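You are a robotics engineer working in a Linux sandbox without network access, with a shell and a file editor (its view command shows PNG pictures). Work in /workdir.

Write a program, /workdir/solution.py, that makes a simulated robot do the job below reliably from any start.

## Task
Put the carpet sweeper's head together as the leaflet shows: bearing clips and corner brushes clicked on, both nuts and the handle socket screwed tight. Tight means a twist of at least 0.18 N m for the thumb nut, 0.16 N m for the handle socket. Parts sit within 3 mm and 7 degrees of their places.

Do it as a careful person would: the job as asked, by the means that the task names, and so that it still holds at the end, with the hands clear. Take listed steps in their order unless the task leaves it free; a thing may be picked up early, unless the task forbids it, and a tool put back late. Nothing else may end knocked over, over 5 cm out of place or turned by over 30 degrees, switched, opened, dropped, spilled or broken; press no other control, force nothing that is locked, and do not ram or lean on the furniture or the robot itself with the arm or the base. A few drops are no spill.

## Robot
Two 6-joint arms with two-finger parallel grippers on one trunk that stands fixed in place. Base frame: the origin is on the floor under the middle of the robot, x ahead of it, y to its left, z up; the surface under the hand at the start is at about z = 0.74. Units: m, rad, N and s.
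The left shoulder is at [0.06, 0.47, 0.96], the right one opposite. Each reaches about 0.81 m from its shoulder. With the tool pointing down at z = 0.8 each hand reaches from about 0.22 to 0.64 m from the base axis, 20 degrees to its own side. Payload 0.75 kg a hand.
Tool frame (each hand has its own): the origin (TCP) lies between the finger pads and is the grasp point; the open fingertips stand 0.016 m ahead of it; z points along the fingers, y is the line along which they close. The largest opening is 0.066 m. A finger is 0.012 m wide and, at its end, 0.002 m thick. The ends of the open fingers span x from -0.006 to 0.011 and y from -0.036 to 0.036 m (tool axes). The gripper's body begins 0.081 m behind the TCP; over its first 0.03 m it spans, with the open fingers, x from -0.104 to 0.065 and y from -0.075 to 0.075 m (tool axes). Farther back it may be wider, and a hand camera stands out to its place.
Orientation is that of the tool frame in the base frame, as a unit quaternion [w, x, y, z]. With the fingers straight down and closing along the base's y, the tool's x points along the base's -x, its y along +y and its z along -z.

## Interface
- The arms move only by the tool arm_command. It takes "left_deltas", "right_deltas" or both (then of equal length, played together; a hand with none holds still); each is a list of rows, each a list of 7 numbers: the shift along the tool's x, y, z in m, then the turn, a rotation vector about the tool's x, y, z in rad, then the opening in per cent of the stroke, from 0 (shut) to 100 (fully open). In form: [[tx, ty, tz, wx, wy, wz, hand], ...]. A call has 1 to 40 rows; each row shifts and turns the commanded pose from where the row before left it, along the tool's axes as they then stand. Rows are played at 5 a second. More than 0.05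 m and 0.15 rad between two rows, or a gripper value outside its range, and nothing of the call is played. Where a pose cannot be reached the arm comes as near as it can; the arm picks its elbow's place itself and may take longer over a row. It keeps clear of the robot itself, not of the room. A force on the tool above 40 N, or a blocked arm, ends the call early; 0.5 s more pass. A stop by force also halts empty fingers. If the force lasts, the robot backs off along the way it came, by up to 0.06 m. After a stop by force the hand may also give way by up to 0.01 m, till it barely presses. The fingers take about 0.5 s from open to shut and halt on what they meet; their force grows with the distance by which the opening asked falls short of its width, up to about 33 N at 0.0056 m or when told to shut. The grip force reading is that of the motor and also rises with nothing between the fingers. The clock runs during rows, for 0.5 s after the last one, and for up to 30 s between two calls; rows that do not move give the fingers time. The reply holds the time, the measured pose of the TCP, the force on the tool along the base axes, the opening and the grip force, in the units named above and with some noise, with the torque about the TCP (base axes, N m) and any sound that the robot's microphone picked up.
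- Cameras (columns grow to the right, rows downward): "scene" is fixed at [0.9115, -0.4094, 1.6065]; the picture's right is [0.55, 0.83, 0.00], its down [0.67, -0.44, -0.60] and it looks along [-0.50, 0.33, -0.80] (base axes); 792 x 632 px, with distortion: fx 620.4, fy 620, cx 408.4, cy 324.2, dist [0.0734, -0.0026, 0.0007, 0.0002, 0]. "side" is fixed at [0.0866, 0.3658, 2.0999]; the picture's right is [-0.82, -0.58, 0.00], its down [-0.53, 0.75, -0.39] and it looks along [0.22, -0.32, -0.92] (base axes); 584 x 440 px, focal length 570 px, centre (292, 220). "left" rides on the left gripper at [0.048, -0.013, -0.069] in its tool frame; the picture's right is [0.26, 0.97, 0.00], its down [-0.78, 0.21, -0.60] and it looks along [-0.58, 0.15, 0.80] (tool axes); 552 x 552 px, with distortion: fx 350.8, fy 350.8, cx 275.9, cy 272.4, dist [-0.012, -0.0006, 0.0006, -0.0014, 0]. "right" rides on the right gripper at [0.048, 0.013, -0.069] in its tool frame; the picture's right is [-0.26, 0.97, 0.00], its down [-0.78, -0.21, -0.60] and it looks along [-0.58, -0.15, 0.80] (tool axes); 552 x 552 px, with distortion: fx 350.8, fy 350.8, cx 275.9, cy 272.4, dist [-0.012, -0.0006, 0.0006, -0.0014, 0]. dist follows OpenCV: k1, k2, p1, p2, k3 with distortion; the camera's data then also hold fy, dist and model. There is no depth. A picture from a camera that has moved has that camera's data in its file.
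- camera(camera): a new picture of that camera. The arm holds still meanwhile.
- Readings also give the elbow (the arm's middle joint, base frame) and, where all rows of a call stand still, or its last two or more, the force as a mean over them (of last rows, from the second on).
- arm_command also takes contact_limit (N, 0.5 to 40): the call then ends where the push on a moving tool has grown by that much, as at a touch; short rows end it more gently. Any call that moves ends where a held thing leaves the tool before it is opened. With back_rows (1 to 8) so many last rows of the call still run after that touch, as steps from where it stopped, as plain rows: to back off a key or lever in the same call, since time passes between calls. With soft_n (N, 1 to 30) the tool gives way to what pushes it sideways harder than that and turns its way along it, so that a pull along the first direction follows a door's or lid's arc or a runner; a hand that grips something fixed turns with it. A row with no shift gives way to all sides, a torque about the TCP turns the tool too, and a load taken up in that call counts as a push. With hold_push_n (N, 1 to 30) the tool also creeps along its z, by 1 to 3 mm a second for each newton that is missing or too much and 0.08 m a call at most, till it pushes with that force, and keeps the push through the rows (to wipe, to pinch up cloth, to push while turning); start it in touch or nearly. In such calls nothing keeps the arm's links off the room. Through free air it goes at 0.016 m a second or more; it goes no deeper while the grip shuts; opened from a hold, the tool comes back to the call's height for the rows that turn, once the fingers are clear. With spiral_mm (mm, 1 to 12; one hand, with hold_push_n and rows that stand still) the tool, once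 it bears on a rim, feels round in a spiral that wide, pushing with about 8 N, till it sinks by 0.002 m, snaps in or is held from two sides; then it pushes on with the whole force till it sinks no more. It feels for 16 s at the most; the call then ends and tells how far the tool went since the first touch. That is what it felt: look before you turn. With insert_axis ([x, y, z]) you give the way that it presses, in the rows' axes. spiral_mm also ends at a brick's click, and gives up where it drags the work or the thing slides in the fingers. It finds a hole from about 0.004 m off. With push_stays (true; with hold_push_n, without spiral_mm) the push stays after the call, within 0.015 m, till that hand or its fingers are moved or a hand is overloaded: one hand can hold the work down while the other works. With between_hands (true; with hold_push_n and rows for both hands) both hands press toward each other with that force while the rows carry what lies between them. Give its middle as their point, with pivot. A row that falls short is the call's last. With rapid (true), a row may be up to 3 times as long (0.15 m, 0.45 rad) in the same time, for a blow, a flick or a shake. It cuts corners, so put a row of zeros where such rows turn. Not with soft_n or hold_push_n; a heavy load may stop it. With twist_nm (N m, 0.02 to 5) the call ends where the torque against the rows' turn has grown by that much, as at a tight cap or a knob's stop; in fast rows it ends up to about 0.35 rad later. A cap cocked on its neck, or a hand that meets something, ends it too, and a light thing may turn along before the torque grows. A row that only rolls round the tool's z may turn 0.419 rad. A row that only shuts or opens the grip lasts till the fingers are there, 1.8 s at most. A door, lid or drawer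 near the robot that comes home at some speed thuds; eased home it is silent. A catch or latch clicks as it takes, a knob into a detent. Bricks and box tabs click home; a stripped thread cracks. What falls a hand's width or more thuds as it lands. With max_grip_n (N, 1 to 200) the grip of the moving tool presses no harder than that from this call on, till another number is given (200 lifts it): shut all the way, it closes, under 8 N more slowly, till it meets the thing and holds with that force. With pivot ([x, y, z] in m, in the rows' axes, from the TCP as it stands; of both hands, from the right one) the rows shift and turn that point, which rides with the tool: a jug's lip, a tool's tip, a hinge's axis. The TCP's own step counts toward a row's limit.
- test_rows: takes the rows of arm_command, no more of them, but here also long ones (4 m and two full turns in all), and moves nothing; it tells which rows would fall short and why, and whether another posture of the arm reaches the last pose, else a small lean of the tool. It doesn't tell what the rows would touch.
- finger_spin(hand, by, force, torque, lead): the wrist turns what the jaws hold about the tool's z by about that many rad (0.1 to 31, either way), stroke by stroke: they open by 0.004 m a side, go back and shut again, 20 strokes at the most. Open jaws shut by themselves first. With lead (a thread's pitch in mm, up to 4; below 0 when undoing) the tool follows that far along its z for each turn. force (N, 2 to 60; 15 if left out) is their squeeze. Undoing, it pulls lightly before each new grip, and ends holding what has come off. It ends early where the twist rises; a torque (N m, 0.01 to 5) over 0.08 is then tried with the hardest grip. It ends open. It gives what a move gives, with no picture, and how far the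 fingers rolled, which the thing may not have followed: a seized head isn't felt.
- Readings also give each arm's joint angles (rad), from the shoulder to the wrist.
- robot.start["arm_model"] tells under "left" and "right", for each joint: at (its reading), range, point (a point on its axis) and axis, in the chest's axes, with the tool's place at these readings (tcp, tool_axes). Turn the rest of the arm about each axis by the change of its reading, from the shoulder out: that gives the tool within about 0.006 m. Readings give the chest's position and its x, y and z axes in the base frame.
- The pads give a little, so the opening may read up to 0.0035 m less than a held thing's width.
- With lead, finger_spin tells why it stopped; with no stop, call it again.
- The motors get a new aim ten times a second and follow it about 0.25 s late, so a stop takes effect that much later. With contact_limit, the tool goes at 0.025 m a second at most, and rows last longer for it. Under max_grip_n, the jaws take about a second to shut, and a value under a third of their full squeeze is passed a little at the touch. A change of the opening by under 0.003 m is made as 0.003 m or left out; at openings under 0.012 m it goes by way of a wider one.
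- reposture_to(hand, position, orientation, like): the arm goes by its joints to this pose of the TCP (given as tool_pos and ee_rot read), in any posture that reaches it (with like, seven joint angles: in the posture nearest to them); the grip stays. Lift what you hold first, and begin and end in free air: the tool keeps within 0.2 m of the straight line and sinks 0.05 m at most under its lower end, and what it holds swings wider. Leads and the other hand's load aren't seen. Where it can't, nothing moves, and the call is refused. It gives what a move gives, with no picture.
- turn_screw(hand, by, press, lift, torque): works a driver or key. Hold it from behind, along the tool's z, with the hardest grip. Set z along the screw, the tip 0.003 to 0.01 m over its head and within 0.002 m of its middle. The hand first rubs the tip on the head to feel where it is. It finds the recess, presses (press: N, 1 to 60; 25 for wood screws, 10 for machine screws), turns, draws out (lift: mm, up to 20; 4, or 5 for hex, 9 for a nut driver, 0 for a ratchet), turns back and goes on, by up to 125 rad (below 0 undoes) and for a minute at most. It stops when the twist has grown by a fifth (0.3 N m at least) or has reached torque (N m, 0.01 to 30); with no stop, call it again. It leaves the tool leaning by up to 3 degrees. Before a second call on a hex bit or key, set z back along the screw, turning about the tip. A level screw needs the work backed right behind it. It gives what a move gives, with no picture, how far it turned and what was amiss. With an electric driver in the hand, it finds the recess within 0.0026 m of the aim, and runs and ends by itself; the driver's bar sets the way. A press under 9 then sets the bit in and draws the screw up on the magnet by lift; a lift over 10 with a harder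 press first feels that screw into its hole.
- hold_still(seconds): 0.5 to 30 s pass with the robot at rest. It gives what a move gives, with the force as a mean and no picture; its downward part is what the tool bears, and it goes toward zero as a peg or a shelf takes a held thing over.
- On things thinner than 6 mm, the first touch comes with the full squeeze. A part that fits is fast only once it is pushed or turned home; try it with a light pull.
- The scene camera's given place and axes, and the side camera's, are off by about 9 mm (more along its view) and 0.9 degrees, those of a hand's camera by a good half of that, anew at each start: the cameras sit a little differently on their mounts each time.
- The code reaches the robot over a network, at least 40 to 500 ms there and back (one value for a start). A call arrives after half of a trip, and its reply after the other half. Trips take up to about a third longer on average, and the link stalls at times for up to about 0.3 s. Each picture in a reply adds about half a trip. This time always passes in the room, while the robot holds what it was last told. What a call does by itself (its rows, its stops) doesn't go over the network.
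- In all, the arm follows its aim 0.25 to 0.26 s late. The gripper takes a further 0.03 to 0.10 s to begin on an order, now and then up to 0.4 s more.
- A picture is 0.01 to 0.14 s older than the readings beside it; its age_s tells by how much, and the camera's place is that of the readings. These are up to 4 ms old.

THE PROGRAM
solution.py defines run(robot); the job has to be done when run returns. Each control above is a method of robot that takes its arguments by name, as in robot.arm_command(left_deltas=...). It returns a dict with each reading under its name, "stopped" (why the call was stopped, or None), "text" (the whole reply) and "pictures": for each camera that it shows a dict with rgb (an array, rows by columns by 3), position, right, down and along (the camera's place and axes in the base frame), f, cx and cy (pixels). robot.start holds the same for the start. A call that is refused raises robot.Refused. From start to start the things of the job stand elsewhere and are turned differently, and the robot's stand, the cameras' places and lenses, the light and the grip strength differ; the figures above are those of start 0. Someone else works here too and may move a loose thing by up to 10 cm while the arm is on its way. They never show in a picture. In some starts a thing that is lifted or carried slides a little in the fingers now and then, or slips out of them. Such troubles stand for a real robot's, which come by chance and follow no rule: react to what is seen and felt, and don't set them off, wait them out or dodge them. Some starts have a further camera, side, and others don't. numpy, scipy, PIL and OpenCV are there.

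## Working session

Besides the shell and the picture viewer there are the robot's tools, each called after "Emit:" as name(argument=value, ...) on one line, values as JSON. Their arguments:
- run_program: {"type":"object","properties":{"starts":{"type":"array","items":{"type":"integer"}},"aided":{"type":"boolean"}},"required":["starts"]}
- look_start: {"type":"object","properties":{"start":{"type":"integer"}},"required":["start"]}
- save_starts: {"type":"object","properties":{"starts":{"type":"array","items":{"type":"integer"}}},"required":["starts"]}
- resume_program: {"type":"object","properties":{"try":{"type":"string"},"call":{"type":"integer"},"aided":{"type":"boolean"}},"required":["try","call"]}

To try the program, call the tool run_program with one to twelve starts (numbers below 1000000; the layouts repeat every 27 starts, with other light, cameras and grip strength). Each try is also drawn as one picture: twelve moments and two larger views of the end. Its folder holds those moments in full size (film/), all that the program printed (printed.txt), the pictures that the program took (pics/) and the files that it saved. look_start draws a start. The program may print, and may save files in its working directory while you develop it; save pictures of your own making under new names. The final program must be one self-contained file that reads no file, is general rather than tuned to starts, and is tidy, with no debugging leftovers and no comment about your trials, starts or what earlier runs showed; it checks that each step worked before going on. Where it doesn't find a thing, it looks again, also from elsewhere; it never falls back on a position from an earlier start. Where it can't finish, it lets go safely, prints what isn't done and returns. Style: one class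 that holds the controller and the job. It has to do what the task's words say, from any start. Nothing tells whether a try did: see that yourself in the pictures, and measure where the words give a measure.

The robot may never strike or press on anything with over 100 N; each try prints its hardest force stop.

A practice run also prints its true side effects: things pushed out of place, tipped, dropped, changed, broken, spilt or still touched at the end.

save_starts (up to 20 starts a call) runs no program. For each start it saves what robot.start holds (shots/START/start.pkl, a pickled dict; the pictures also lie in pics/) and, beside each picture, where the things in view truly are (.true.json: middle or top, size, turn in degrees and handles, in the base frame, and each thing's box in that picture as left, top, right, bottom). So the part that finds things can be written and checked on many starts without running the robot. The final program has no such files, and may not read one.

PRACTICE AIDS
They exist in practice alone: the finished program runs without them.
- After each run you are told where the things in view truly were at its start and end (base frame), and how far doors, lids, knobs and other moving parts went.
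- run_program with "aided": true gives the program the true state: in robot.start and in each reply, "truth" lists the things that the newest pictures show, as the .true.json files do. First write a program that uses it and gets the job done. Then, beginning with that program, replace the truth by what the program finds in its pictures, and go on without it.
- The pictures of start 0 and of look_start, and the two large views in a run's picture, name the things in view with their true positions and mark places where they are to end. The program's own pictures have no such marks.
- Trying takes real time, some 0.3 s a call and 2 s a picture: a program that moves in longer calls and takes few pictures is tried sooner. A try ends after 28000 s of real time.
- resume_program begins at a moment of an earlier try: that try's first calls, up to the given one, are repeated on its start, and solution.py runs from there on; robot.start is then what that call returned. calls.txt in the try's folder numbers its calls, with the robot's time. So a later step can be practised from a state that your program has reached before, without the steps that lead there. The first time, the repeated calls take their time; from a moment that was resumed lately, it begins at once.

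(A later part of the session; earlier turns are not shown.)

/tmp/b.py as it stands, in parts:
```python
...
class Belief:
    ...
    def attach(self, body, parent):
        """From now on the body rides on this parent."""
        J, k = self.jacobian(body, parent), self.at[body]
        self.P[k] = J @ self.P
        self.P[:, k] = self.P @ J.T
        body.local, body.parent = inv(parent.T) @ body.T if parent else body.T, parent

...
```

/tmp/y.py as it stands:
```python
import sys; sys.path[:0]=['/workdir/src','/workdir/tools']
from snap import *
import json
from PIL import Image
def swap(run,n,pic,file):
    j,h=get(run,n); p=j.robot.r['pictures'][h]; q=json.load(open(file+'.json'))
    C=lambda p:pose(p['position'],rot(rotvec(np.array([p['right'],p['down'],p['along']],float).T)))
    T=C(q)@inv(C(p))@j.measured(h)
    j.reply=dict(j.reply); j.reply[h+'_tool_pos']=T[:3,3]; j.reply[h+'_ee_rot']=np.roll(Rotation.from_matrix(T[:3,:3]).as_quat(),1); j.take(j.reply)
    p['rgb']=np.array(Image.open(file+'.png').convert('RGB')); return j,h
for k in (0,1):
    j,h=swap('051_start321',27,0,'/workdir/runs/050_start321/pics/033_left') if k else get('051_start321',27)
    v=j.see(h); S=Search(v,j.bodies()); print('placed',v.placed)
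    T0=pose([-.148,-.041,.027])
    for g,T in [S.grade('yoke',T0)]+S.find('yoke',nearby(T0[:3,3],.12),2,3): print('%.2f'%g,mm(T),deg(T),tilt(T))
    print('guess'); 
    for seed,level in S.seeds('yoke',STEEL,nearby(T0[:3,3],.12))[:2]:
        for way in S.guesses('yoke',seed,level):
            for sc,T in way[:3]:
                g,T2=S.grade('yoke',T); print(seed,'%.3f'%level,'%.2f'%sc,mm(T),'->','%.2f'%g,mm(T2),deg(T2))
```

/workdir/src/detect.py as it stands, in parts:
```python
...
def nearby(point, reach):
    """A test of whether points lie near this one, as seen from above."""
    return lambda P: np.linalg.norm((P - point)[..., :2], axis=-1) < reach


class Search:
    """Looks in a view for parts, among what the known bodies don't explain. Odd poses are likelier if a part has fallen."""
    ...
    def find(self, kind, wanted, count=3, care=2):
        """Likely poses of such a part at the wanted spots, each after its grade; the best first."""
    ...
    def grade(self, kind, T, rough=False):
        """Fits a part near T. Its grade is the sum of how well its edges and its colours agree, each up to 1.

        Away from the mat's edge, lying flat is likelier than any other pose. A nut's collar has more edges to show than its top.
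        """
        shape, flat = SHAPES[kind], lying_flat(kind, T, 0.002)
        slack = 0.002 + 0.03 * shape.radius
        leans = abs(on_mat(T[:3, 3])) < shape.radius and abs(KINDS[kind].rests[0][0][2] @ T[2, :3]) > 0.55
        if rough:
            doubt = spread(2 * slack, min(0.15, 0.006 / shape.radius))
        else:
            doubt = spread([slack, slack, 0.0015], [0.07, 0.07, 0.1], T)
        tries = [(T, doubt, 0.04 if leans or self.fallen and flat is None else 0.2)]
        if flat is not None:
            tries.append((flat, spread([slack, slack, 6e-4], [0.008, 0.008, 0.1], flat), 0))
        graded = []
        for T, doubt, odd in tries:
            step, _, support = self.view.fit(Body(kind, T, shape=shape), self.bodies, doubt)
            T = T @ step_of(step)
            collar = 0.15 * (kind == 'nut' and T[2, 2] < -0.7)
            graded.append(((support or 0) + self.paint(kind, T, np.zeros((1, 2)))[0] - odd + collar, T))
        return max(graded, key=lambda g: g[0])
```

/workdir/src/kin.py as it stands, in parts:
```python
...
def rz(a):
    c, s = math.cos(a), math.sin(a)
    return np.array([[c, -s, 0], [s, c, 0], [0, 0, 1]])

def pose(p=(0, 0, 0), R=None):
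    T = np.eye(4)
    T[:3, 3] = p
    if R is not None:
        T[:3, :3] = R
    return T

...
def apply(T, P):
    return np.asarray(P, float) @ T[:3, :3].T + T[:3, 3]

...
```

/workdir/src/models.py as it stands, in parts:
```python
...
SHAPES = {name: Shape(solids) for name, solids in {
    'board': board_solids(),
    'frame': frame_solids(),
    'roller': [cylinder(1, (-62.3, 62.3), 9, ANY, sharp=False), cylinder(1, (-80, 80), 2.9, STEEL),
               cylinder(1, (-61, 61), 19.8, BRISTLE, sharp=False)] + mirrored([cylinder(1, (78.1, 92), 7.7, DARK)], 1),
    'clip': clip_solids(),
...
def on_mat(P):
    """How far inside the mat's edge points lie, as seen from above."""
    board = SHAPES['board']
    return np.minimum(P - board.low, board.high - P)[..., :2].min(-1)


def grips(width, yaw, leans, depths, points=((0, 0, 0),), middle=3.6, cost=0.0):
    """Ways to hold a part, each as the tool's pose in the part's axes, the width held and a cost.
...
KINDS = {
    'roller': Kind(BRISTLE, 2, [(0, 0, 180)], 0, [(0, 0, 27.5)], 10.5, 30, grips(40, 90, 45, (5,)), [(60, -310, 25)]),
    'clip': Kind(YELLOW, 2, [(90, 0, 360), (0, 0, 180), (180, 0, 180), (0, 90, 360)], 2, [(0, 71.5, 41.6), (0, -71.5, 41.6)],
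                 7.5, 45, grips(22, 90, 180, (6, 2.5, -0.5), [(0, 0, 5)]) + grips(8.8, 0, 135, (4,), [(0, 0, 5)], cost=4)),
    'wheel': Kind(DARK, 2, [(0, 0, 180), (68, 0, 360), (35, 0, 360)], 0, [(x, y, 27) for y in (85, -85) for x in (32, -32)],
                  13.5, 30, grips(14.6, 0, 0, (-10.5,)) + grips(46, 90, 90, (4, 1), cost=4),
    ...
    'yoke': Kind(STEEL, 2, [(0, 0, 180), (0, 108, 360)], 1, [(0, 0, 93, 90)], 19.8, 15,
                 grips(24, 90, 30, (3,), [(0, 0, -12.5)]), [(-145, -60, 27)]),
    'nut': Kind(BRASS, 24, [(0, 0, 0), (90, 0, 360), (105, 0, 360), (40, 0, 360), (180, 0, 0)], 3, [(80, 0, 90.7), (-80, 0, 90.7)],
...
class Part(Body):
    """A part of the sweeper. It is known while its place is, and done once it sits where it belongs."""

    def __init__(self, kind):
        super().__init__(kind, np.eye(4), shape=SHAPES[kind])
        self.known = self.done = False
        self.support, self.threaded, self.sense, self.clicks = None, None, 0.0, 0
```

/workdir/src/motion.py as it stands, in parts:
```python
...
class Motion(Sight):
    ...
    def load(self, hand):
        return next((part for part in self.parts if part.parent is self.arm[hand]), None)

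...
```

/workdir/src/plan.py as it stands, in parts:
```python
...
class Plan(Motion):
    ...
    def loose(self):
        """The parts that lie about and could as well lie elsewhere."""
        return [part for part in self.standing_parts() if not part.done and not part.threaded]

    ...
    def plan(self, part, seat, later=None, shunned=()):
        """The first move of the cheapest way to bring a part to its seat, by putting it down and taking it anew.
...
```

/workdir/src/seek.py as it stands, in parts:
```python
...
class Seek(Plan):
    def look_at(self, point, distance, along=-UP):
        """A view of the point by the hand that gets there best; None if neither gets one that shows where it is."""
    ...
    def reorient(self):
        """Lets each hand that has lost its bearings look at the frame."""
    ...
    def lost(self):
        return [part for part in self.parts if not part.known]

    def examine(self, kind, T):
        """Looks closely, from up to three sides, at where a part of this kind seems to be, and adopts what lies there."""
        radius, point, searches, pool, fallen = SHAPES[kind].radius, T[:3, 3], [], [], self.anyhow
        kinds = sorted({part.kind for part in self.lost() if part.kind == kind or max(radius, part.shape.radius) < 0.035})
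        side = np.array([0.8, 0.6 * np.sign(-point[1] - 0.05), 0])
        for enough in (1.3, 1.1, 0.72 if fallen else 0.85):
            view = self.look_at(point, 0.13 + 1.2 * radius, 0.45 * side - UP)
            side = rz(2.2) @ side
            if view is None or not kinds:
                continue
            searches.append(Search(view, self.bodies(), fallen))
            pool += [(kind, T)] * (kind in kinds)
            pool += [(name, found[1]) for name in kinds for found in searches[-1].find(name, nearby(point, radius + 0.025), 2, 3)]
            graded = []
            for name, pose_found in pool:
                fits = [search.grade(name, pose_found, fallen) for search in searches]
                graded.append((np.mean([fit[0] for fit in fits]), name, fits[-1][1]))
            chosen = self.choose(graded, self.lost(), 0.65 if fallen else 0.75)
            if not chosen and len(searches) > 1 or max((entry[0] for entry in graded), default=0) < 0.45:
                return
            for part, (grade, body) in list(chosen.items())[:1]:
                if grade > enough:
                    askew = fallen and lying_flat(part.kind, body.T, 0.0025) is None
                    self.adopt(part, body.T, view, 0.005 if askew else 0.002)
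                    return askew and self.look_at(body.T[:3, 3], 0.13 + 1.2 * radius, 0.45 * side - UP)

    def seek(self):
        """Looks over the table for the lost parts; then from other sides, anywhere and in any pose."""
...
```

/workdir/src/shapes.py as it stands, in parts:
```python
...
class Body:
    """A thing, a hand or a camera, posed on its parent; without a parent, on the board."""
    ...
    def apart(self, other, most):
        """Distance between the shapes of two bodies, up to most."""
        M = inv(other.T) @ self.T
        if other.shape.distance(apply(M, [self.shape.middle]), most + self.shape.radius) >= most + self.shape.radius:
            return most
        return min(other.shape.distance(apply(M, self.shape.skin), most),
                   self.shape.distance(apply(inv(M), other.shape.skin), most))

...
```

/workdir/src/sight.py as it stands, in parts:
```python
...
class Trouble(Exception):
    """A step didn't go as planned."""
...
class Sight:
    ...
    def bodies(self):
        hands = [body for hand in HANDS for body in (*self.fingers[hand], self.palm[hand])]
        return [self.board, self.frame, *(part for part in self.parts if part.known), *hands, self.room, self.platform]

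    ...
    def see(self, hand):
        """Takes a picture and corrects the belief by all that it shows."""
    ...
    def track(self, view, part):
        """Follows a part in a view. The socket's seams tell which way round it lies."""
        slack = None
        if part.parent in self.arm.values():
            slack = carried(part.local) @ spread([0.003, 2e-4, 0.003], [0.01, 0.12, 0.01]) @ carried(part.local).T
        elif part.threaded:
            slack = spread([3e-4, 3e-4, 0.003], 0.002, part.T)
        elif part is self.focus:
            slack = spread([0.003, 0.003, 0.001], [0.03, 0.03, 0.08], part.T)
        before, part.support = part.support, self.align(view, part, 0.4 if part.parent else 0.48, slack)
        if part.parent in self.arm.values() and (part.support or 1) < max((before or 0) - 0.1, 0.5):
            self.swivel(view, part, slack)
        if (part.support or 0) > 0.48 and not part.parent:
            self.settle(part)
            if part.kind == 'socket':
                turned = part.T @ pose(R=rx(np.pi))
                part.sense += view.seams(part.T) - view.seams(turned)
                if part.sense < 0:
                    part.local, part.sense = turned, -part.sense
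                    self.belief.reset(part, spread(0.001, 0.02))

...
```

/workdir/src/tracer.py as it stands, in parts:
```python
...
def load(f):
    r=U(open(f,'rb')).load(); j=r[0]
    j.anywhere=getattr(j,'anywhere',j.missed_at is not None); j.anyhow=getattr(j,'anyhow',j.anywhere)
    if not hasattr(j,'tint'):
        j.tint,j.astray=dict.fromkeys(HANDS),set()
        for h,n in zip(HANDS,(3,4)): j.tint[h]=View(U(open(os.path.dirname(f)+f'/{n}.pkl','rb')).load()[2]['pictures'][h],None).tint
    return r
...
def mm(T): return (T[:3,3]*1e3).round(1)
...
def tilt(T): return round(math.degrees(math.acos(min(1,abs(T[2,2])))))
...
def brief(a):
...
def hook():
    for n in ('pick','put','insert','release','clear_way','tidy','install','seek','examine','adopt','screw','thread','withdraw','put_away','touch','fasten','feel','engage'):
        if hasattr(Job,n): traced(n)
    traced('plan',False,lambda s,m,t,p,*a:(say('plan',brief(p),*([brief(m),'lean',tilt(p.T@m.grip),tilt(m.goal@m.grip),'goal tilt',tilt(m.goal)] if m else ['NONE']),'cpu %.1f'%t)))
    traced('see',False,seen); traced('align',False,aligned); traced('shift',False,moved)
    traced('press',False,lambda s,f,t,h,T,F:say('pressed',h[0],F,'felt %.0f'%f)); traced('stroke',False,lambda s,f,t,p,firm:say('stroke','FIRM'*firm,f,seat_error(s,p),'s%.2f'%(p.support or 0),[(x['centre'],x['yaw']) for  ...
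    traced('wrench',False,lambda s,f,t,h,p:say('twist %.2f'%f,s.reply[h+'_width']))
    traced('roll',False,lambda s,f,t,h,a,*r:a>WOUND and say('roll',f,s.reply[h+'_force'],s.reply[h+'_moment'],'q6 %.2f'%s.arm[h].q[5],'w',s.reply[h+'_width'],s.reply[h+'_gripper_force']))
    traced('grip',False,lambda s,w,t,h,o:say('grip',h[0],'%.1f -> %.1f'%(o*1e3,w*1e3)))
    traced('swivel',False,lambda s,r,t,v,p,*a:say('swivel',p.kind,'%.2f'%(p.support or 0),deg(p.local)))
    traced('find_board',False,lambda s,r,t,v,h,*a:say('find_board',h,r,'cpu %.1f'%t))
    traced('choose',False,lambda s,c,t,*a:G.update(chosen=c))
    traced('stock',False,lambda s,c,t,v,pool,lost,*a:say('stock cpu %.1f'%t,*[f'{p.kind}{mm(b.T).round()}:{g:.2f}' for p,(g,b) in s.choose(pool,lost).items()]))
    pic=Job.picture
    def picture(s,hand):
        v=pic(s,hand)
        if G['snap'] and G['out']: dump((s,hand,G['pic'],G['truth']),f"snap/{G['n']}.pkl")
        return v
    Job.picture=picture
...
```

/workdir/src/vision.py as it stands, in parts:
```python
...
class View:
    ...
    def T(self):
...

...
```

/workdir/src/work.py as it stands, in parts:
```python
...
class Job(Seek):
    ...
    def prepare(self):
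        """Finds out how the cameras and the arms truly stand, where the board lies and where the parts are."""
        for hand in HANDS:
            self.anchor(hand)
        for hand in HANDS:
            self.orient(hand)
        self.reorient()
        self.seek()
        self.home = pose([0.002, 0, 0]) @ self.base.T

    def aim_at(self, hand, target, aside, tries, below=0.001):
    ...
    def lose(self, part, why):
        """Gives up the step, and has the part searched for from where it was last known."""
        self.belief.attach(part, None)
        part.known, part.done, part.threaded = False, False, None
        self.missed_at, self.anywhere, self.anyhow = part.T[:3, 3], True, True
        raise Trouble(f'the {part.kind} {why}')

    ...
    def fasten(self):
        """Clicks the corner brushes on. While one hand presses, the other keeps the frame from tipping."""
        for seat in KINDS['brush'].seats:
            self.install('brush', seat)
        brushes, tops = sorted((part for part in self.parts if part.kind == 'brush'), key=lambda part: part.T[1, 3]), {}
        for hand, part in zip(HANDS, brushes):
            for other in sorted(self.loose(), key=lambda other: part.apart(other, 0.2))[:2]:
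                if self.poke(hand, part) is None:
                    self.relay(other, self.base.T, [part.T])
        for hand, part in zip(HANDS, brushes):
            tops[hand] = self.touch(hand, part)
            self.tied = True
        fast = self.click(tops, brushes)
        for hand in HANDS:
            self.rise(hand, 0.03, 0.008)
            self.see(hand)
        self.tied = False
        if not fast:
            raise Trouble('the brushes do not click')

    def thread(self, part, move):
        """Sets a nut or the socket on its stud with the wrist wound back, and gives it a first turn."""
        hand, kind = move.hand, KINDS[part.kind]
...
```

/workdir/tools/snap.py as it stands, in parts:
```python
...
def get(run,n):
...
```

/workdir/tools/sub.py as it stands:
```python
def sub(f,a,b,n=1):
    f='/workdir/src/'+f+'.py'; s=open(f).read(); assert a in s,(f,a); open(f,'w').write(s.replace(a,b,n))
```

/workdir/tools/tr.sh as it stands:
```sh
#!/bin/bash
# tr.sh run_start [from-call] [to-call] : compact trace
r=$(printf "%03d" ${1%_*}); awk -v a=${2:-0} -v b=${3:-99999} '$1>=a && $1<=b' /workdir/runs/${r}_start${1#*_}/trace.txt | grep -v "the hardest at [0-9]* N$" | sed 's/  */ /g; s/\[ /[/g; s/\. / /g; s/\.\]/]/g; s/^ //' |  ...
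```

```bash
cd /workdir; cat src/shapes.py; cat src/motion.py; ls tools
```

```text
import itertools
import numpy as np
from scipy.linalg import block_diag
from scipy.spatial import ConvexHull
from kin import *

MAT, TABLE, DARK, WOOD, YELLOW, BLUE, RED, STEEL, CREAM, BRASS, GREY, ANY, BRISTLE, GLARE = range(14)
BOTH, UP = (-1, 1), np.array([0, 0, 1.0])


def solid(corners, colour, sharp=True):
    """A convex solid, in mm; only a sharp one shows its edges in a picture."""
    return np.array(corners, float) / 1000, colour, sharp


def box(x, y, z, colour, sharp=True):
    return solid(list(itertools.product(x, y, z)), colour, sharp)


def cylinder(axis, span, radius, colour, at=(0, 0), sharp=True):
    """A cylinder along an axis (0, 1 or 2); at holds its two other coordinates."""
    sides = 12 if radius < 5 else 24
    turn = np.arange(sides) * 2 * np.pi / sides
    ring = np.column_stack([np.cos(turn), np.sin(turn)]) * radius * (1 + 3.3 / sides ** 2) + at
    return solid(np.vstack([np.insert(ring, axis, end, axis=1) for end in span]), colour, sharp)


def hull(a, b):
    return np.vstack([a[0], b[0]]), *a[1:]


class Shape:
    """A rigid thing made of convex solids, with points along its edges; of each edge about so many (most) are looked for."""

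    def __init__(self, solids, step=0.002, most=1000):
        planes, edges = [], []
        for i, (corners, _, _) in enumerate(solids):
            hull = ConvexHull(corners)
            planes.append(np.unique(hull.equations.round(6), axis=0))
            normal = hull.equations[:, :3]
            for (f, k), g in np.ndenumerate(hull.neighbors):
                if f < g and normal[f] @ normal[g] < 0.9999:
                    a, b = corners[np.delete(hull.simplices[f], k)]
                    n = max(1, round(np.linalg.norm(b - a) / step))
                    along = a + (np.arange(n)[:, None] + 0.5) / n * (b - a)
                    sought = np.arange(n) % (1 + n // most) == n // most // 2
                    edges.append(np.column_stack([along, np.tile([*(b - a) / n, *normal[f], *normal[g], i], (n, 1)), sought]))
        self.corners = np.vstack([s[0] for s in solids])
        self.low, self.high = self.corners.min(0), self.corners.max(0)
        self.middle, self.radius = (self.low + self.high) / 2, math.dist(self.low, self.high) / 2
        self.colour = np.array([s[1] for s in solids])
        self.planes = np.vstack(planes).astype(np.float32)
        self.first = np.cumsum([0] + [len(p) for p in planes[:-1]])
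        P, tangent, a, b, number, sought = np.hsplit(np.vstack(edges), [3, 6, 9, 12, 13])
        number = number.ravel().astype(int)
        over_a, over_b = (self._filling(P + 2e-4 * unit(d)) for d in (a - b, b - a))
        crease = (a * b).sum(1) < 0.8
        seam = crease & ((over_a < 0) != (over_b < 0)) & (np.maximum(over_a, over_b) == self.colour[number])
        seam &= self._filling(P + 2e-4 * (a + b)) < 0
        buried = (over_a >= 0) & (over_b >= 0)
        keep = np.array([s[2] for s in solids])[number] & ~seam & ~buried & (sought.ravel() > 0)
        self.point, self.tangent, self.crease = P[keep], tangent[keep], crease[keep]
        self.faces = a[keep], b[keep]
        cell = np.unique(np.floor(P[~buried] / 0.003), axis=0, return_index=True)[1]
        self.skin = P[~buried][cell]

    def _outside(self, P):
        """How far each point lies outside of each solid."""
        return np.maximum.reduceat(P.astype(np.float32) @ self.planes[:, :3].T + self.planes[:, 3], self.first, axis=1)

    def _filling(self, P):
        d = self._outside(P)
        return np.where(d.min(1) < 0, self.colour[d.argmin(1)], -1)

    def distance(self, P, most):
        """Least distance of the points from the shape, up to most; negative within it."""
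        P = P[np.all((P > self.low - most) & (P < self.high + most), axis=1)]
        return min(most, float(self._outside(P).min())) if len(P) else most

    def resting(self, R, at):
        """Its pose when it lies on a level top at this point, turned by R."""
        return pose(np.subtract(at, [0, 0, (self.corners @ R[2]).min()]), R)

    def outline(self, eye):
        """Which edge points are on a crease or a rim as seen from eye."""
        a, b = (((eye - self.point) * n).sum(1) > 0 for n in self.faces)
        return np.flatnonzero((a != b) | (self.crease & a))

    def cast(self, eye, rays, shrink=0.0):
        """For each ray, how many of its lengths away it meets the shape, and the colour there."""
        rays = np.where(np.abs(rays) < 1e-9, 1e-9, rays)
        depth, colour = np.full(len(rays), np.inf), np.full(len(rays), ANY)
        a, b = (self.low - eye) / rays, (self.high - eye) / rays
        near = np.flatnonzero(np.maximum(np.minimum(a, b).max(1), 0) < np.maximum(a, b).min(1))
        height = (self.planes @ [*eye, 1] + shrink).astype(np.float32)
        for k in np.array_split(near, -(-len(near) // 1000)) if len(near) else ():
            fall = rays[k].astype(np.float32) @ -self.planes[:, :3].T + np.float32(1e-12)
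            t = height / fall
            enter = np.maximum.reduceat(np.where(fall > 0, t, 0), self.first, axis=1)
            leave = np.minimum.reduceat(np.where(fall < 0, t, 1e6), self.first, axis=1)
            enter[(enter >= leave) | (enter <= 0)] = np.inf
            depth[k], colour[k] = enter.min(1), self.colour[enter.argmin(1)]
        return depth, colour


def first_hits(members, eye, rays, shrink):
    """Depth and colour of what each ray meets first among shapes at their poses."""
    depth, colour = np.full(len(rays), np.inf), np.full(len(rays), ANY)
    for T, shape in members:
        d, c = shape.cast((eye - T[:3, 3]) @ T[:3, :3], rays @ T[:3, :3], shrink)
        nearer = d < depth
        depth[nearer], colour[nearer] = d[nearer], c[nearer]
    return depth, colour


class Group(Shape):
    """Bodies taken as one shape."""

    def __init__(self, bodies):
        self.members = [(body.T, body.shape) for body in bodies]
        self.point = np.vstack([apply(T, shape.point) for T, shape in self.members])
        self.tangent, *self.faces = np.hstack([np.array([shape.tangent, *shape.faces]) @ T[:3, :3].T for T, shape in self.members])
        self.crease = np.concatenate([shape.crease for _, shape in self.members])

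    def cast(self, eye, rays, shrink=0.0):
        return first_hits(self.members, eye, rays, shrink)


class Body:
    """A thing, a hand or a camera, posed on its parent; without a parent, on the board."""

    def __init__(self, kind, local, parent=None, shape=None):
        self.kind, self.local, self.parent, self.shape = kind, local, parent, shape

    @property
    def T(self):
        return self.parent.T @ self.local if self.parent else self.local

    def apart(self, other, most):
        """Distance between the shapes of two bodies, up to most."""
        M = inv(other.T) @ self.T
        if other.shape.distance(apply(M, [self.shape.middle]), most + self.shape.radius) >= most + self.shape.radius:
            return most
        return min(other.shape.distance(apply(M, self.shape.skin), most),
                   self.shape.distance(apply(inv(M), other.shape.skin), most))

    def overlaps(self, other):
        """Whether the two bodies can't both be where they are said to be."""
        M = inv(other.T) @ self.T
        return any(np.all(np.abs(apply(N, a.shape.middle) - b.shape.middle) < (b.shape.high - b.shape.low) / 2 + 0.002)
                   for a, b, N in ((self, other, M), (other, self, inv(M))))

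    def effect(self):
        """The step of the pose, in its own axes, that a change of each of its unknowns makes."""
        return np.eye(6)

    def correct(self, change):
        self.local = self.local @ step_of(change)
import contextlib
from sight import *


def lag(hand, q, way):
    """How far ahead of its reading each soft joint has to be aimed while it turns the given way."""
    load = loads(hand, q)
    friction = np.array([2, 8, 5.5, 2, 2, 2.8]) + np.abs(load) * [0, 1.9, 0, 5, 7, 0]
    return (way * friction - load * [0, 3.55, 2, 9, 6, 0]) / 1000


def between(A, B, share):
    return pose(A[:3, 3] + share * (B[:3, 3] - A[:3, 3]), A[:3, :3] @ rot(share * gap(A, B)[3:]))


def raised(T, height):
    return pose([0, 0, height]) @ T


def eased(count):
    """Shares of a way, row by row, that begin and end gently."""
    speed = np.minimum(np.minimum(np.arange(1, count + 1) / 2, (np.arange(count, 0, -1) / 3.5) ** 1.5), 1)
    return np.cumsum(speed) / speed.sum()


class Motion(Sight):
    def __init__(self, robot):
        super().__init__(robot)
        self.aim, self.goal, self.way, self.trim = {}, {}, {}, {}
        self.tied, self.halt = False, None
        self.opening = {hand: self.reply[hand + '_width'] for hand in HANDS}

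    def anchor(self, hand):
        """Gives the arm an aim that is known exactly, and at which it stays where it is."""
        q = self.arm[hand].q
        aim = q + lag(hand, q, 0)
        T = fk(hand, aim)
        turn = np.roll(Rotation.from_matrix(T[:3, :3]).as_quat(), 1)
        self.take(self.robot.reposture_to(hand=hand, position=T[:3, 3].tolist(), orientation=turn.tolist()))
        self.aim[hand], self.goal[hand], self.way[hand], self.trim[hand] = aim, q, np.zeros(6), np.zeros(6)

    def send(self, aims, **options):
        """Plays rows of joint aims, split up where they are too long. True if nothing stopped them."""
        steps, last = [], {hand: self.aim[hand] for hand in aims}
        for row in zip(*aims.values()):
            row = dict(zip(aims, row))
            sizes = [np.linalg.norm(gap(fk(hand, last[hand]), fk(hand, row[hand])).reshape(2, 3), axis=1) for hand in aims]
            rolls = all(np.array_equal(row[hand][:5], last[hand][:5]) for hand in aims)
            count = int(np.max(np.array(sizes) / [0.047, 0.41 if rolls else 0.14])) + 1
            steps += [{hand: last[hand] + (row[hand] - last[hand]) * (i + 1) / count for hand in aims} for i in range(count)]
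            last = row
        for first in range(0, len(steps), 40):
            rows = {hand + '_deltas': [] for hand in aims}
            for step in steps[first:first + 40]:
                for hand, q in step.items():
                    row = gap(fk(hand, self.aim[hand]), fk(hand, q)).round(12).tolist()
                    rows[hand + '_deltas'].append(row + [min(100.0, 100 * self.opening[hand] / OPEN)])
                    self.aim[hand] = q
            reply = self.take(self.robot.arm_command(**rows, **options))
            if reply['stopped'] or 'now the measured' in reply['text']:
                self.halt = reply['stopped'] or 'an arm fell short'
                for hand in aims:
                    self.anchor(hand)
                return False
        return True

    def standing(self, hand):
        """The joint readings, but for the small wobble of the tool about its point."""
        q, T = self.arm[hand].q, self.measured(hand)
        play = lag(hand, q, 1) - lag(hand, q, 0)
        wobble = np.linalg.pinv(np.linalg.inv(jacobian(hand, q))[:, 3:] / play[:, None]) @ ((q - self.goal[hand]) / play)
        return ik(hand, pose(T[:3, 3], rot(-wobble) @ T[:3, :3]))

    def drive(self, paths, learn=0.6, push=0.0, **options):
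        """Takes the joints' readings along paths, aiming ahead by what they lag, and by a downward push in N."""
        aims = {}
        for hand, path in paths.items():
            q, aims[hand] = self.standing(hand), []
            for goal, force in zip(path, np.broadcast_to(push, len(path))):
                self.trim[hand] *= math.exp(-np.linalg.norm(goal - q) / 0.3)
                self.way[hand] += (np.sign(goal - q) - self.way[hand]) * (1 - np.exp(-np.abs(goal - q) / 0.001))
                give = force * COMPLIANCE * jacobian(hand, goal)[2]
                aims[hand].append(goal + lag(hand, goal, self.way[hand]) + self.trim[hand] - give)
                q = self.goal[hand] = goal
        if not self.send(aims, **options):
            return False
        for hand, path in paths.items():
            self.trim[hand] += learn * np.clip(path[-1] - self.standing(hand), -0.01, 0.01)
        return True

    def angles(self, hand, T):
        q = self.arm[hand].angles(T)
        if not reaches(hand, fk(hand, q), -0.003):
            raise Trouble(f'the {hand} arm does not reach')
        return q

    def line(self, hand, T, step=0.02):
        """Joint path along a straight line to T."""
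        start, end = fk(hand, self.standing(hand)), fk(hand, self.angles(hand, T))
        size = np.linalg.norm(gap(start, end).reshape(2, 3), axis=1) / [step, 6 * step]
        count = int(size.max() + min(2.5, 1.5 * size.max())) + 1
        return [ik(hand, between(start, end, share)) for share in eased(count)]

    def go(self, paths, **options):
        """Drives along paths that ought to be free."""
        if not self.drive(paths, **options):
            raise Trouble(self.halt)

    def shift(self, hand, T, step=0.02, **options):
        self.go({hand: self.line(hand, T, step)}, **options)

    def grip(self, hand, opening, **options):
        """Opens or shuts the fingers, and gives their width."""
        if abs(opening - self.opening[hand]) > 0.001:
            self.opening[hand] = opening
            self.send({hand: [self.aim[hand]]}, **options)
        return self.reply[hand + '_width']

    def roll(self, hand, angle, step=0.4, **options):
        """Turns the last joint alone to an angle. True if nothing stopped it."""
        self.goal[hand] = np.append(self.goal[hand][:5], angle)
        angles = np.linspace(self.aim[hand][5], angle, int(abs(angle - self.aim[hand][5]) / step) + 2)[1:]
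        return self.send({hand: [np.append(self.aim[hand][:5], turned) for turned in angles]}, **options)

    def load(self, hand):
        return next((part for part in self.parts if part.parent is self.arm[hand]), None)

    def clearance(self, hand, T, opening, obstacles, most=0.02, load=None):
        """How near to the obstacles the hand and its load would be at T; without an opening, all but the fingers."""
        moving = [Body('', T @ pose([0, side * opening / 2, 0]), shape=SHAPES[side]) for side in BOTH if opening is not None]
        moving += [Body('', T @ body.local, shape=body.shape) for body in (self.palm[hand], load) if body]
        return min(a.apart(b, most) for a in moving for b in obstacles)

    def around(self, hand):
        """All that the hand could run into."""
        return [body for body in self.bodies() if body.parent is not self.arm[hand]]

    def fixed(self):
        """All that doesn't move with the hands."""
        return [body for body in self.bodies() if body.parent not in self.arm.values()]

    def width(self, hand):
        return max(self.opening[hand], self.reply[hand + '_width'])

    def above(self, hand, T, least=0.0):
        """The lowest pose over T at which the hand and its load are clear of everything."""
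        for height in np.arange(least, 0.12, 0.005):
            if self.clearance(hand, raised(T, height), self.width(hand), self.fixed(), 0.01, self.load(hand)) >= 0.01:
                return raised(T, height)
        return raised(T, 0.05)

    def rise(self, hand, least=0.02, step=0.012):
        T = self.above(hand, self.arm[hand].T, least)
        while not reaches(hand, fk(hand, self.arm[hand].angles(T)), -0.003) and T[2, 3] > self.arm[hand].T[2, 3]:
            T = raised(T, -0.005)
        self.shift(hand, T, step, learn=0)

    def route(self, hand, goal):
        """A joint path to the goal that goes up, across and down, as low as is safe."""
        arm, start, load = self.arm[hand], self.standing(hand), self.load(hand)
        obstacles, mat = self.around(hand), inv(self.base.T)[2, 3]

        def over(q, height, inward):
            T = fk(hand, q)
            T = raised(T, max(0, mat + height - T[2, 3]))
            T[:2, 3] += inward * (SHOULDER[hand][:2] * [6, 0.55] - T[:2, 3])
            wrist = T[:3, 3] - HAND * T[:3, 2] - SHOULDER[hand]
            T[:2, 3] -= unit(wrist[:2]) * max(0, math.hypot(*wrist[:2]) - math.sqrt(max(0.595 ** 2 - wrist[2] ** 2, 0)))
            return ik(hand, T)

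        def room(q):
            return self.clearance(hand, self.base.T @ fk(hand, arm.bent(q)), self.width(hand), obstacles, load=load)

        near = min(room(start), room(goal), 0.02) - 0.003
        for spare, inward, height in itertools.product((0.02, 0.004), (0, 0.3, 0.8), (0, 0.08, 0.11, 0.14, 0.18, 0.23, 0.29)):
            corners = (start, over(start, height, 0), over(start, height, inward),
                       over(goal, height, inward), over(goal, height, 0), goal)
            if np.isnan(corners).any():
                continue
            path = np.vstack([np.linspace(a, b, int(np.abs(b - a).max() / 0.03) + 2)[1:] for a, b in zip(corners, corners[1:])])
            path = np.vstack([start, path])
            poses = [fk(hand, q) for q in path]
            sizes = np.array([np.linalg.norm(gap(a, b).reshape(2, 3), axis=1) for a, b in zip(poses, poses[1:])])
            time = np.concatenate([[0], np.cumsum((sizes / [0.036, 0.125]).max(1) + 1e-6)])
            path = np.column_stack([np.interp(eased(int(time[-1]) + 3) * time[-1], time, joint) for joint in path.T])
            ends = np.array([min(math.dist(fk(hand, q)[:2, 3], T[:2, 3]) for T in (poses[0], poses[-1])) for q in path])
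            if all(room(path[i]) >= min(near + 0.5 * ends[i], spare) for i in self.rng.permutation(len(path))):
                return path
        raise Trouble(f'no free way for the {hand} arm')

    def travel(self, hand, goal):
        """Moves through free air to joint readings, with the other arm out of the way."""
        other = HANDS[hand == 'right']
        if abs(self.measured(other)[1, 3] - fk(hand, goal)[1, 3]) < 0.4 and not self.tied:
            self.park(other)
        self.go({hand: self.route(hand, goal)})
        self.anchor(hand)

    def park(self, hand):
        side = 1 if hand == 'left' else -1
        goal = ik(hand, pose([0.36, side * 0.47, 0.99], ry(np.pi)))
        if np.abs(goal - self.arm[hand].q).max() > 0.1:
            self.go({hand: self.route(hand, goal)})

    def viewpoint(self, hand, point, distance, along):
        """Joint readings from which the hand's camera sees a point from about this far along this line, after their cost."""
        count, arm = 3000, self.arm[hand]
        line = unit(along + self.rng.normal(size=(count, 3)) * self.rng.choice([0.03, 0.15, 0.4], (count, 1)))
        far = distance * np.exp(np.abs(self.rng.normal(size=count)) * self.rng.choice([-0.08, 0.15, 0.4], count))
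        across = unit(np.cross(line, self.rng.normal(size=(count, 3))))
        T = np.tile(np.eye(4), (count, 1, 1))
        T[:, :3, :3], T[:, :3, 3] = np.stack([across, np.cross(line, across), line], -1) @ rx(-0.2), point - line * far[:, None]
        T = T @ inv(self.lens[hand].local)
        read = inv(self.base.T) @ T
        cost = 6 * (1 - line @ along) + 3 * np.log(far / distance) ** 2 + 0.2 * (1 + T[:, 2, 2])
        cost += 0.06 * np.linalg.norm(ik(hand, read) - arm.q, axis=1)
        cost[~reaches(hand, read, 0.014) | (T[:, 2, 2] > -0.35) | ((read[:, 0, 3] < 0.26) & (read[:, 2, 3] < 0.93))] = np.inf
        for i in np.argsort(cost)[:300]:
            if cost[i] < np.inf and self.clearance(hand, T[i], OPEN, self.fixed(), 0.03) >= 0.03:
                return cost[i], hand, arm.angles(T[i])
        return np.inf, hand, None
ba0.py
boot.py
build.py
cam.py
col0.py
col1.py
crop.py
draw.py
dry.py
dump.py
ends.py
fing0.py
fing1.py
fing2.py
fit0.py
fit1.py
fit2.py
fric0.py
fric1.py
go.sh
ins.sh
mk_close.py
models0.py
models1.py
mos.py
ortho.py
pfit.py
pickstat.py
plot.py
replay.py
sim.py
snap.py
sub.py
t_board.py
t_close.py
t_det.py
t_hue.py
t_inv.py
t_palm.py
t_plan.py
top.py
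tr.sh
tri.py
zoom.py
zz.py
```

```bash
cd /workdir; cat > /tmp/low.py <<'E'
import re,glob,collections
C=collections.Counter(); n=0; ex=collections.defaultdict(list)
for f in sorted(glob.glob('/workdir/runs/04[0-5]_start*/trace.txt')):
    n+=1
    for l in open(f):
        if ' see ' in l:
            for k,s in re.findall(r' (\w+):(0\.\d\d)',l):
                b=min(int(float(s)*20),8); C[k,b]+=1
                if float(s)<.3: ex[f[14:26],k].append(int(l.split()[0]))
print(n,'runs')
for k in sorted({k for k,_ in C}): print(k.ljust(7),[C[k,b] for b in range(9)])
print(len(ex)); print([(a,k,len(v),v[0]) for (a,k),v in ex.items()][:70])
E
python /tmp/low.py; W=150 tools/tr.sh 51_317 | grep -A14 'step 2 '
```

```text
40 runs
brush   [8, 10, 9, 11, 13, 16, 13, 30, 45]
clip    [3, 0, 2, 1, 3, 2, 6, 17, 27]
comb    [7, 5, 9, 19, 16, 18, 8, 12, 60]
hood    [3, 2, 4, 0, 0, 0, 0, 3, 13]
nut     [2, 2, 1, 1, 0, 2, 2, 5, 10]
pan     [3, 3, 14, 14, 17, 34, 26, 76, 125]
roller  [1, 0, 2, 1, 5, 7, 31, 49, 173]
socket  [3, 9, 9, 4, 3, 18, 15, 9, 18]
wheel   [4, 23, 42, 21, 30, 34, 59, 101, 245]
yoke    [1, 13, 32, 15, 14, 20, 21, 21, 57]
145
[('040_start204', 'wheel', 4, 25), ('040_start204', 'yoke', 7, 40), ('040_start204', 'socket', 1, 315), ('040_start204', 'pan', 1, 451), ('040_start204', 'roller', 1, 562), ('040_start204', 'brush', 1, 701), ('040_start205', 'pan', 6, 108), ('040_start205', 'comb', 1, 169), ('040_start205', 'roller', 2, 243), ('040_start205', 'brush', 4, 260), ('040_start205', 'socket', 2, 260), ('040_start205', 'wheel', 4, 687), ('040_start206', 'clip', 1, 35), ('040_start206', 'comb', 9, 169), ('040_start206', 'wheel', 1, 174), ('040_start206', 'yoke', 3, 963), ('040_start207', 'comb', 1, 170), ('040_start207', 'wheel', 2, 235), ('040_start207', 'pan', 2, 605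), ('040_start207', 'yoke', 18, 825), ('040_start208', 'socket', 3, 106), ('040_start208', 'comb', 3, 147), ('040_start208', 'wheel', 1, 264), ('040_start208', 'yoke', 5, 541), ('040_start208', 'pan', 3, 552), ('040_start209', 'wheel', 3, 36), ('040_start210', 'wheel', 4, 39), ('040_start210', 'pan', 2, 171), ('040_start210', 'brush', 8, 185), ('040_start211', 'yoke', 5, 144), ('040_start211', 'socket', 5, 299), ('040_start211', 'wheel', 2, 316), ('041_start205', 'socket', 4, 121), ('041_start205', 'wheel', 2, 552), ('041_start205', 'pan', 3, 581), ('041_start205', 'brush', 1, 696), ('041_start210', 'wheel', 5, 39), ('041_start210', 'pan', 5, 171), ('041_start210', 'brush', 8, 729), ('041_start212', 'wheel', 5, 20), ('041_start212', 'roller', 2, 204), ('041_start212', 'comb', 1, 461), ('041_start212', 'pan', 2, 647), ('041_start212', 'brush', 1, 1050), ('041_start213', 'yoke', 7, 44), ('041_start213', 'wheel', 2, 160), ('041_start213', 'socket', 4, 187), ('041_start213', 'roller', 1, 554), ('041_start214', 'wheel', 2, 88), ('041_start214', 'roller', 1, 950), ('041_start214', 'brush', 1, 1336), ('041_start215', 'wheel', 1, 527), ('041_start215', 'brush', 3, 815), ('041_start216', 'yoke', 3, 901), ('041_start217', 'wheel', 2, 349), ('041_start217', 'roller', 4, 670), ('041_start217', 'brush', 1, 1106), ('041_start218', 'wheel', 2, 46), ('041_start218', 'pan', 3, 557), ('041_start219', 'socket', 1, 82), ('041_start219', 'wheel', 4, 89), ('041_start219', 'roller', 2, 787), ('041_start219', 'brush', 2, 1132), ('041_start219', 'yoke', 1, 1216), ('042_start220', 'wheel', 2, 77), ('042_start220', 'hood', 1, 549), ('042_start220', 'yoke', 2, 1024), ('042_start221', 'wheel', 3, 33), ('042_start221', 'comb', 2, 83), ('042_start221', 'pan', 4, 212)]
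255 514 == step 2 call 255
258 519 see r S0.67 b0.64 f0.00 nut s0.00 [-107.1 -305.7 7.2] t0
259 521 shift r miss [0.5 0.1 -0.9] F [3 2 4] w40.6 
260 521 see r S0.63 b0.63 f0.00 nut s0.00 [-107.1 -305.7 7.2] t0
261 524 shift r miss [-0.4 -0 0.9] F [3 0 3] w40.6 
262 524 see r S0.62 b0.66 f0.00 nut s0.00 [-107.1 -305.7 7.2] t0
265 529 see l S0.64 b0.73 f0.00 nut s0.00 [-107.1 -305.7 7.2] t0
266 532 shift l miss [-0.7 1.3 -1.4] F [-1 0 3] w33.8 
267 532 see l S0.66 b0.74 f0.00 nut s0.00 [-107.1 -305.7 7.2] t0
268 534 shift l miss [-0.3 0.2 0.1] F [-0 -0 3] w33.8 
269 534 see l S0.61 b0.71 f0.00 nut s0.00 [-107.1 -305.7 7.2] t0 pan:0.44
270 536 grip r 0.0 -> 30.8
271 537 grip l 0.0 -> 23.8
276 549 grip r 41.0 -> 40.8
277 550 grip l 34.0 -> 33.8
```

```bash
cd /workdir/tools; cat > /tmp/p.py <<'E'
from sub import sub
sub('detect','''        Away from the mat's edge, lying flat is likelier than any other pose. A nut's collar has more edges to show than its top.
''','''        Away from the mat's edge, lying flat is likelier than any other pose, and far likelier than sticking in the board.
        A nut's collar has more edges to show than its top.
''')
sub('detect','''            collar = 0.15 * (kind == 'nut' and T[2, 2] < -0.7)
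''','''            if odd > 0.1 and KINDS[kind].stands:
                odd -= 150 * min(Body(kind, T, shape=shape).apart(Body('', np.eye(4), shape=SHAPES['board']), 0) + 0.0015, 0)
            collar = 0.15 * (kind == 'nut' and T[2, 2] < -0.7)
''')
sub('models','''grips(24, 90, 30, (3,), [(0, 0, -12.5)]), [(-145, -60, 27)]),''','''grips(24, 90, 30, (3,), [(0, 0, -12.5)]) + grips(21.8, 0, 45, (3,), [(0, 0, -3)], cost=4), [(-145, -60, 27)]),''')
sub('models','''It is known while its place is, and done once it sits where it belongs."""''','''It is known while its place is, and done once it sits where it belongs.

    Its support is the share of its edges that the last picture showed; it is faint if that was low when it was last in view.
    """''')
sub('models','self.known = self.done = False','self.known = self.done = self.faint = False')
sub('sight','''        if (part.support or 0) > 0.48 and not part.parent:
''','''        part.faint = part.faint if part.support is None else part.support < 0.4
        if (part.support or 0) > 0.48 and not part.parent:
''')
sub('seek','''    def examine(self, kind, T):''','''    def forget(self, part):
        """Has a part searched for, from where it was last known."""
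        self.belief.attach(part, None)
        part.known, part.done, part.threaded = False, False, None
        self.missed_at, self.anywhere, self.anyhow = part.T[:3, 3], True, True

    def review(self):
        """Looks again at the loose parts that showed badly, since someone may have moved them."""
        for part in self.loose():
            if part.faint and self.look_at(part.T[:3, 3], 0.2 + part.shape.radius) and part.faint:
                self.forget(part)

    def examine(self, kind, T):''')
sub('work','''        """Gives up the step, and has the part searched for from where it was last known."""
        self.belief.attach(part, None)
        part.known, part.done, part.threaded = False, False, None
        self.missed_at, self.anywhere, self.anyhow = part.T[:3, 3], True, True
''','''        """Gives up the step, and the part for lost."""
        self.forget(part)
''')
sub('work','''                        self.reorient()
                        self.seek()
                action''','''                        self.reorient()
                        self.review()
                        self.seek()
                action''')
sub('work','''            raise Trouble('the brushes do not click')
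''','''            raise Trouble('the brushes do not click')
        for part in brushes:
            part.clicks = 1
''')
sub('tracer',"    if not hasattr(j,'tint'):","    for p in j.parts: p.faint=getattr(p,'faint',False)\n    if not hasattr(j,'tint'):")
sub('tracer',"'tidy','install'","'tidy','review','forget','install'")
E
PYTHONPATH=. python /tmp/p.py; cd ..; python /tmp/y.py | grep -A5 placed
cat > /tmp/reg.py <<'E'
import sys,glob,re; sys.path[:0]=['/workdir/src','/workdir/tools']
from snap import *
import detect
real=Body.apart
n=0;ch=0
for f in sorted(glob.glob('/workdir/runs/04[0-5]_start*/trace.txt'))[int(sys.argv[1])::2]:
    run=f.split('/')[3]; prev=''
    for l in open(f):
        if '== step 1' in l: break
        m=re.match(r'\s*(\d+)\s+\d+\s+adopt (\w+) \[(.*)\] 0.0020',l)
        if m and os.path.exists(f'/workdir/runs/{run}/snap/{m[1]}.pkl'):
            k=m[2]; P=np.array([float(x) for x in m[3].split()])/1e3
            j,h=get(run,m[1]); v=j.see(h); S=Search(v,j.bodies()); out=[]
            for ap in (lambda *a:0,real):
                Body.apart=ap; r=S.find(k,nearby(P,SHAPES[k].radius+.025),2,3); out.append(r[0] if r else (0,np.eye(4)))
            n+=1
            (g0,T0),(g1,T1)=out
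            if abs(g0-g1)>.005: ch+=1; print(run,m[1],k,(P*1e3).round(),'old %.2f'%g0,mm(T0),tilt(T0),'new %.2f'%g1,mm(T1),tilt(T1),flush=True)
print(n,'checked',ch,'changed')
E
(OMP_NUM_THREADS=1 timeout 560 python /tmp/reg.py 0 > /tmp/r0.txt 2>&1 &  OMP_NUM_THREADS=1 timeout 560 python /tmp/reg.py 1 > /tmp/r1.txt 2>&1; wait); cat /tmp/r0.txt /tmp/r1.txt
```

```text
placed True
1.18 [-146.2  -41.1   26.7] [ 0.3 -0.  -1. ] 0
1.18 [-146.2  -41.1   26.7] [ 0.3 -0.  -0.9] 0
1.17 [-146.2  -41.1   26.7] [ 0.3 -0.  -1. ] 0
1.17 [-146.2  -41.    26.7] [ -0.1  -0.3 179. ] 0
0.91 [-137.6  -41.6   21.1] [  1.4 110.4   0.8] 70
--
placed True
1.20 [-145.4  -41.6   23.2] [-1.1 -5.3 -1.4] 5
1.32 [-145.6  -41.7   22.2] [-14.9   3.  177.9] 10
1.13 [-146.3  -41.1   26.8] [ 0.3 -0.  -0.9] 0
1.13 [-146.3  -41.1   26.8] [ 0.3 -0.  -0.9] 0
1.07 [-146.9  -49.8   23.9] [-20.9  12.3 175.8] 16
0 checked 0 changed
0 checked 0 changed
```

```bash
cd /workdir/tools; cat > /tmp/p.py <<'E'
from sub import sub
sub('detect','''        slack = 0.002 + 0.03 * shape.radius
        leans = abs(on_mat(T[:3, 3])) < shape.radius and abs''','''        slack, inside = 0.002 + 0.03 * shape.radius, on_mat(apply(T, shape.corners))
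        leans = inside.min() < 0.004 and inside.max() > -0.004 and abs''')
E
PYTHONPATH=. python /tmp/p.py; cd ..; python /tmp/y.py | grep -A5 placed
cat > /tmp/reg.py <<'E'
import sys,glob,re,importlib.util; sys.path[:0]=['/workdir/src','/workdir/tools']
from snap import *
sp=importlib.util.spec_from_file_location('od','/workdir/old/src_049/detect.py'); od=importlib.util.module_from_spec(sp); sp.loader.exec_module(od)
n=0;ch=0
for f in sorted(glob.glob('/workdir/runs/04[0-5]_start*/trace.txt'))[int(sys.argv[1])::2]:
    run=f.split('/')[3]; prev=''
    for l in open(f):
        if '== step 1' in l: break
        m=re.match(r'\s*(\d+)\s+\d+\s+adopt (\w+) \[(.*)\]\s+0.0020',l)
        if m and os.path.exists(f'/workdir/runs/{run}/snap/{m[1]}.pkl'):
            k=m[2]; P=np.array([float(x) for x in m[3].split()])/1e3
            if on_mat(P)>SHAPES[k].radius+.01 and n%4: n+=1; continue
            j,h=get(run,m[1]); v=j.see(h); out=[]
            for S in (od.Search,Search):
                r=S(v,j.bodies()).find(k,nearby(P,SHAPES[k].radius+.025),2,3); out.append(r[0] if r else (0,np.eye(4)))
            n+=1
            (g0,T0),(g1,T1)=out
            if abs(g0-g1)>.005: ch+=1; print(run,m[1],k,(P*1e3).round(),'old %.2f'%g0,mm(T0),tilt(T0),'new %.2f'%g1,mm(T1),tilt(T1),flush=True)
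print(n,'checked',ch,'changed')
E
(OMP_NUM_THREADS=1 timeout 560 python /tmp/reg.py 0 > /tmp/r0.txt 2>&1 &  OMP_NUM_THREADS=1 timeout 560 python /tmp/reg.py 1 > /tmp/r1.txt 2>&1; wait); cat /tmp/r0.txt /tmp/r1.txt
```

```text
placed True
1.18 [-146.2  -41.1   26.7] [ 0.3 -0.  -1. ] 0
1.18 [-146.2  -41.1   26.7] [ 0.3 -0.  -0.9] 0
1.17 [-146.2  -41.1   26.7] [ 0.3 -0.  -1. ] 0
1.17 [-146.2  -41.    26.7] [ -0.1  -0.3 179. ] 0
0.91 [-137.6  -41.6   21.1] [  1.4 110.4   0.8] 70
--
placed True
1.14 [-146.3  -41.1   26.8] [ 0.3  0.  -0.9] 0
1.13 [-146.3  -41.1   26.8] [ 0.3 -0.  -0.9] 0
1.13 [-146.3  -41.1   26.8] [ 0.3 -0.  -0.9] 0
1.12 [-146.3  -41.2   26.7] [ -0.   -0.5 179.1] 0
1.05 [-144.8  -50.3   26.3] [ -0.2  -0.3 178.2] 0
040_start204 25 yoke [-146.  -61.   24.] old 1.34 [-145.5  -61.5   23.1] 12 new 1.31 [-145.1  -59.9   26.6] 0
040_start204 43 nut [-258.  -57.   -0.] old 1.66 [-258.5  -56.9    0.8] 3 new 1.66 [-258.1  -56.8   -0.4] 0
041_start205 35 brush [-216.  -83.   11.] old 1.42 [-216.1  -82.8   11. ] 3 new 1.40 [-216.   -82.6   11. ] 0
042_start228 17 brush [-217. -401.   11.] old 1.46 [-216.8 -401.2   10.6] 3 new 1.45 [-216.8 -401.1   11. ] 0
045_start237 26 yoke [-146.  -62.   23.] old 1.47 [-145.3  -59.9   25.2] 6 new 1.41 [-144.9  -59.8   26.4] 0
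217 checked 5 changed
040_start205 35 brush [-216.  -83.   11.] old 1.41 [-216.1  -82.7   10.9] 3 new 1.40 [-216.   -82.5   11. ] 0
041_start219 20 brush [-215. -319.   11.] old 1.46 [-215.  -319.1   10.8] 3 new 1.45 [-214.8 -318.9   11. ] 0
042_start225 20 yoke [-146.  -61.   22.] old 1.38 [-145.8  -61.1   23.2] 12 new 1.30 [-145.1  -59.6   26.5] 0
216 checked 3 changed
```

```bash
cd /workdir; cat > /tmp/d.py <<'E'
import sys; sys.path[:0]=['/workdir/src','/workdir/tools']
from snap import *
for run in ('045_start231','045_start232','045_start233'):
  for x,y,a,z in ((-.131,-.027,6,.0268),(-.116,-.06,0,.017),(-.145,-.06,0,.0268),(-.02,-.135,90,.017),(.0,.135,90,.017)):
    j=load(f'/workdir/runs/{run}/snap/step18.pkl')[0]; p=next(p for p in j.parts if p.kind=='yoke'); p.local=pose([x,y,z],rz(math.radians(a)))
    t=time.process_time(); m=j.plan(p,KINDS['yoke'].seats[0]); print(run,x,y,a,m and (brief(m),m.width,tilt(p.T@m.grip),tilt(m.goal@m.grip)),'%.1f'%(time.process_time()-t))
E
python /tmp/d.py; grep -H 'step 18 ' runs/045_start23[1-5]/trace.txt; grep -H 'step 2 ' runs/051_start317/trace.txt
```

```text
045_start231 -0.131 -0.027 6 ('r>[-1. -0. 93.]SEAT', np.float64(0.0218), 0, 0) 0.6
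045_start231 -0.116 -0.06 0 ('r>[-1. -0. 93.]SEAT', np.float64(0.0218), 0, 0) 0.6
045_start231 -0.145 -0.06 0 ('r>[-1. -0. 93.]SEAT', np.float64(0.024), 0, 0) 0.5
045_start231 -0.02 -0.135 90 ('r>[-1. -0. 93.]SEAT', np.float64(0.0218), 0, 0) 0.6
045_start231 0.0 0.135 90 ('l>[-130.  174.   17.]', np.float64(0.0218), 30, 30) 0.5
045_start232 -0.131 -0.027 6 ('r>[-0. -0. 93.]SEAT', np.float64(0.0218), 0, 0) 0.5
045_start232 -0.116 -0.06 0 ('r>[-0. -0. 93.]SEAT', np.float64(0.0218), 0, 0) 0.5
045_start232 -0.145 -0.06 0 ('r>[-0. -0. 93.]SEAT', np.float64(0.024), 0, 0) 0.4
045_start232 -0.02 -0.135 90 ('r>[-0. -0. 93.]SEAT', np.float64(0.0218), 0, 0) 0.5
045_start232 0.0 0.135 90 ('l>[-98. 182.  17.]', np.float64(0.0218), 45, 45) 0.5
045_start233 -0.131 -0.027 6 ('r>[-1. -1. 93.]SEAT', np.float64(0.0218), 0, 0) 0.5
045_start233 -0.116 -0.06 0 ('r>[-1. -1. 93.]SEAT', np.float64(0.0218), 0, 0) 0.5
045_start233 -0.145 -0.06 0 ('r>[-1. -1. 93.]SEAT', np.float64(0.024), 0, 0) 0.5
045_start233 -0.02 -0.135 90 ('r>[-1. -1. 93.]SEAT', np.float64(0.0218), 0, 0) 0.5
045_start233 0.0 0.135 90 ('l>[-74. 190.  17.]', np.float64(0.0218), 45, 45) 0.5
runs/045_start231/trace.txt: 682  1042  == step 18 call 682
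runs/045_start232/trace.txt: 723  1356  == step 18 call 723
runs/045_start233/trace.txt: 671   958  == step 18 call 671
runs/045_start234/trace.txt: 651   946  == step 18 call 651
runs/045_start235/trace.txt: 683  1188  == step 18 call 683
runs/051_start317/trace.txt: 255   514  == step 2 call 255
```

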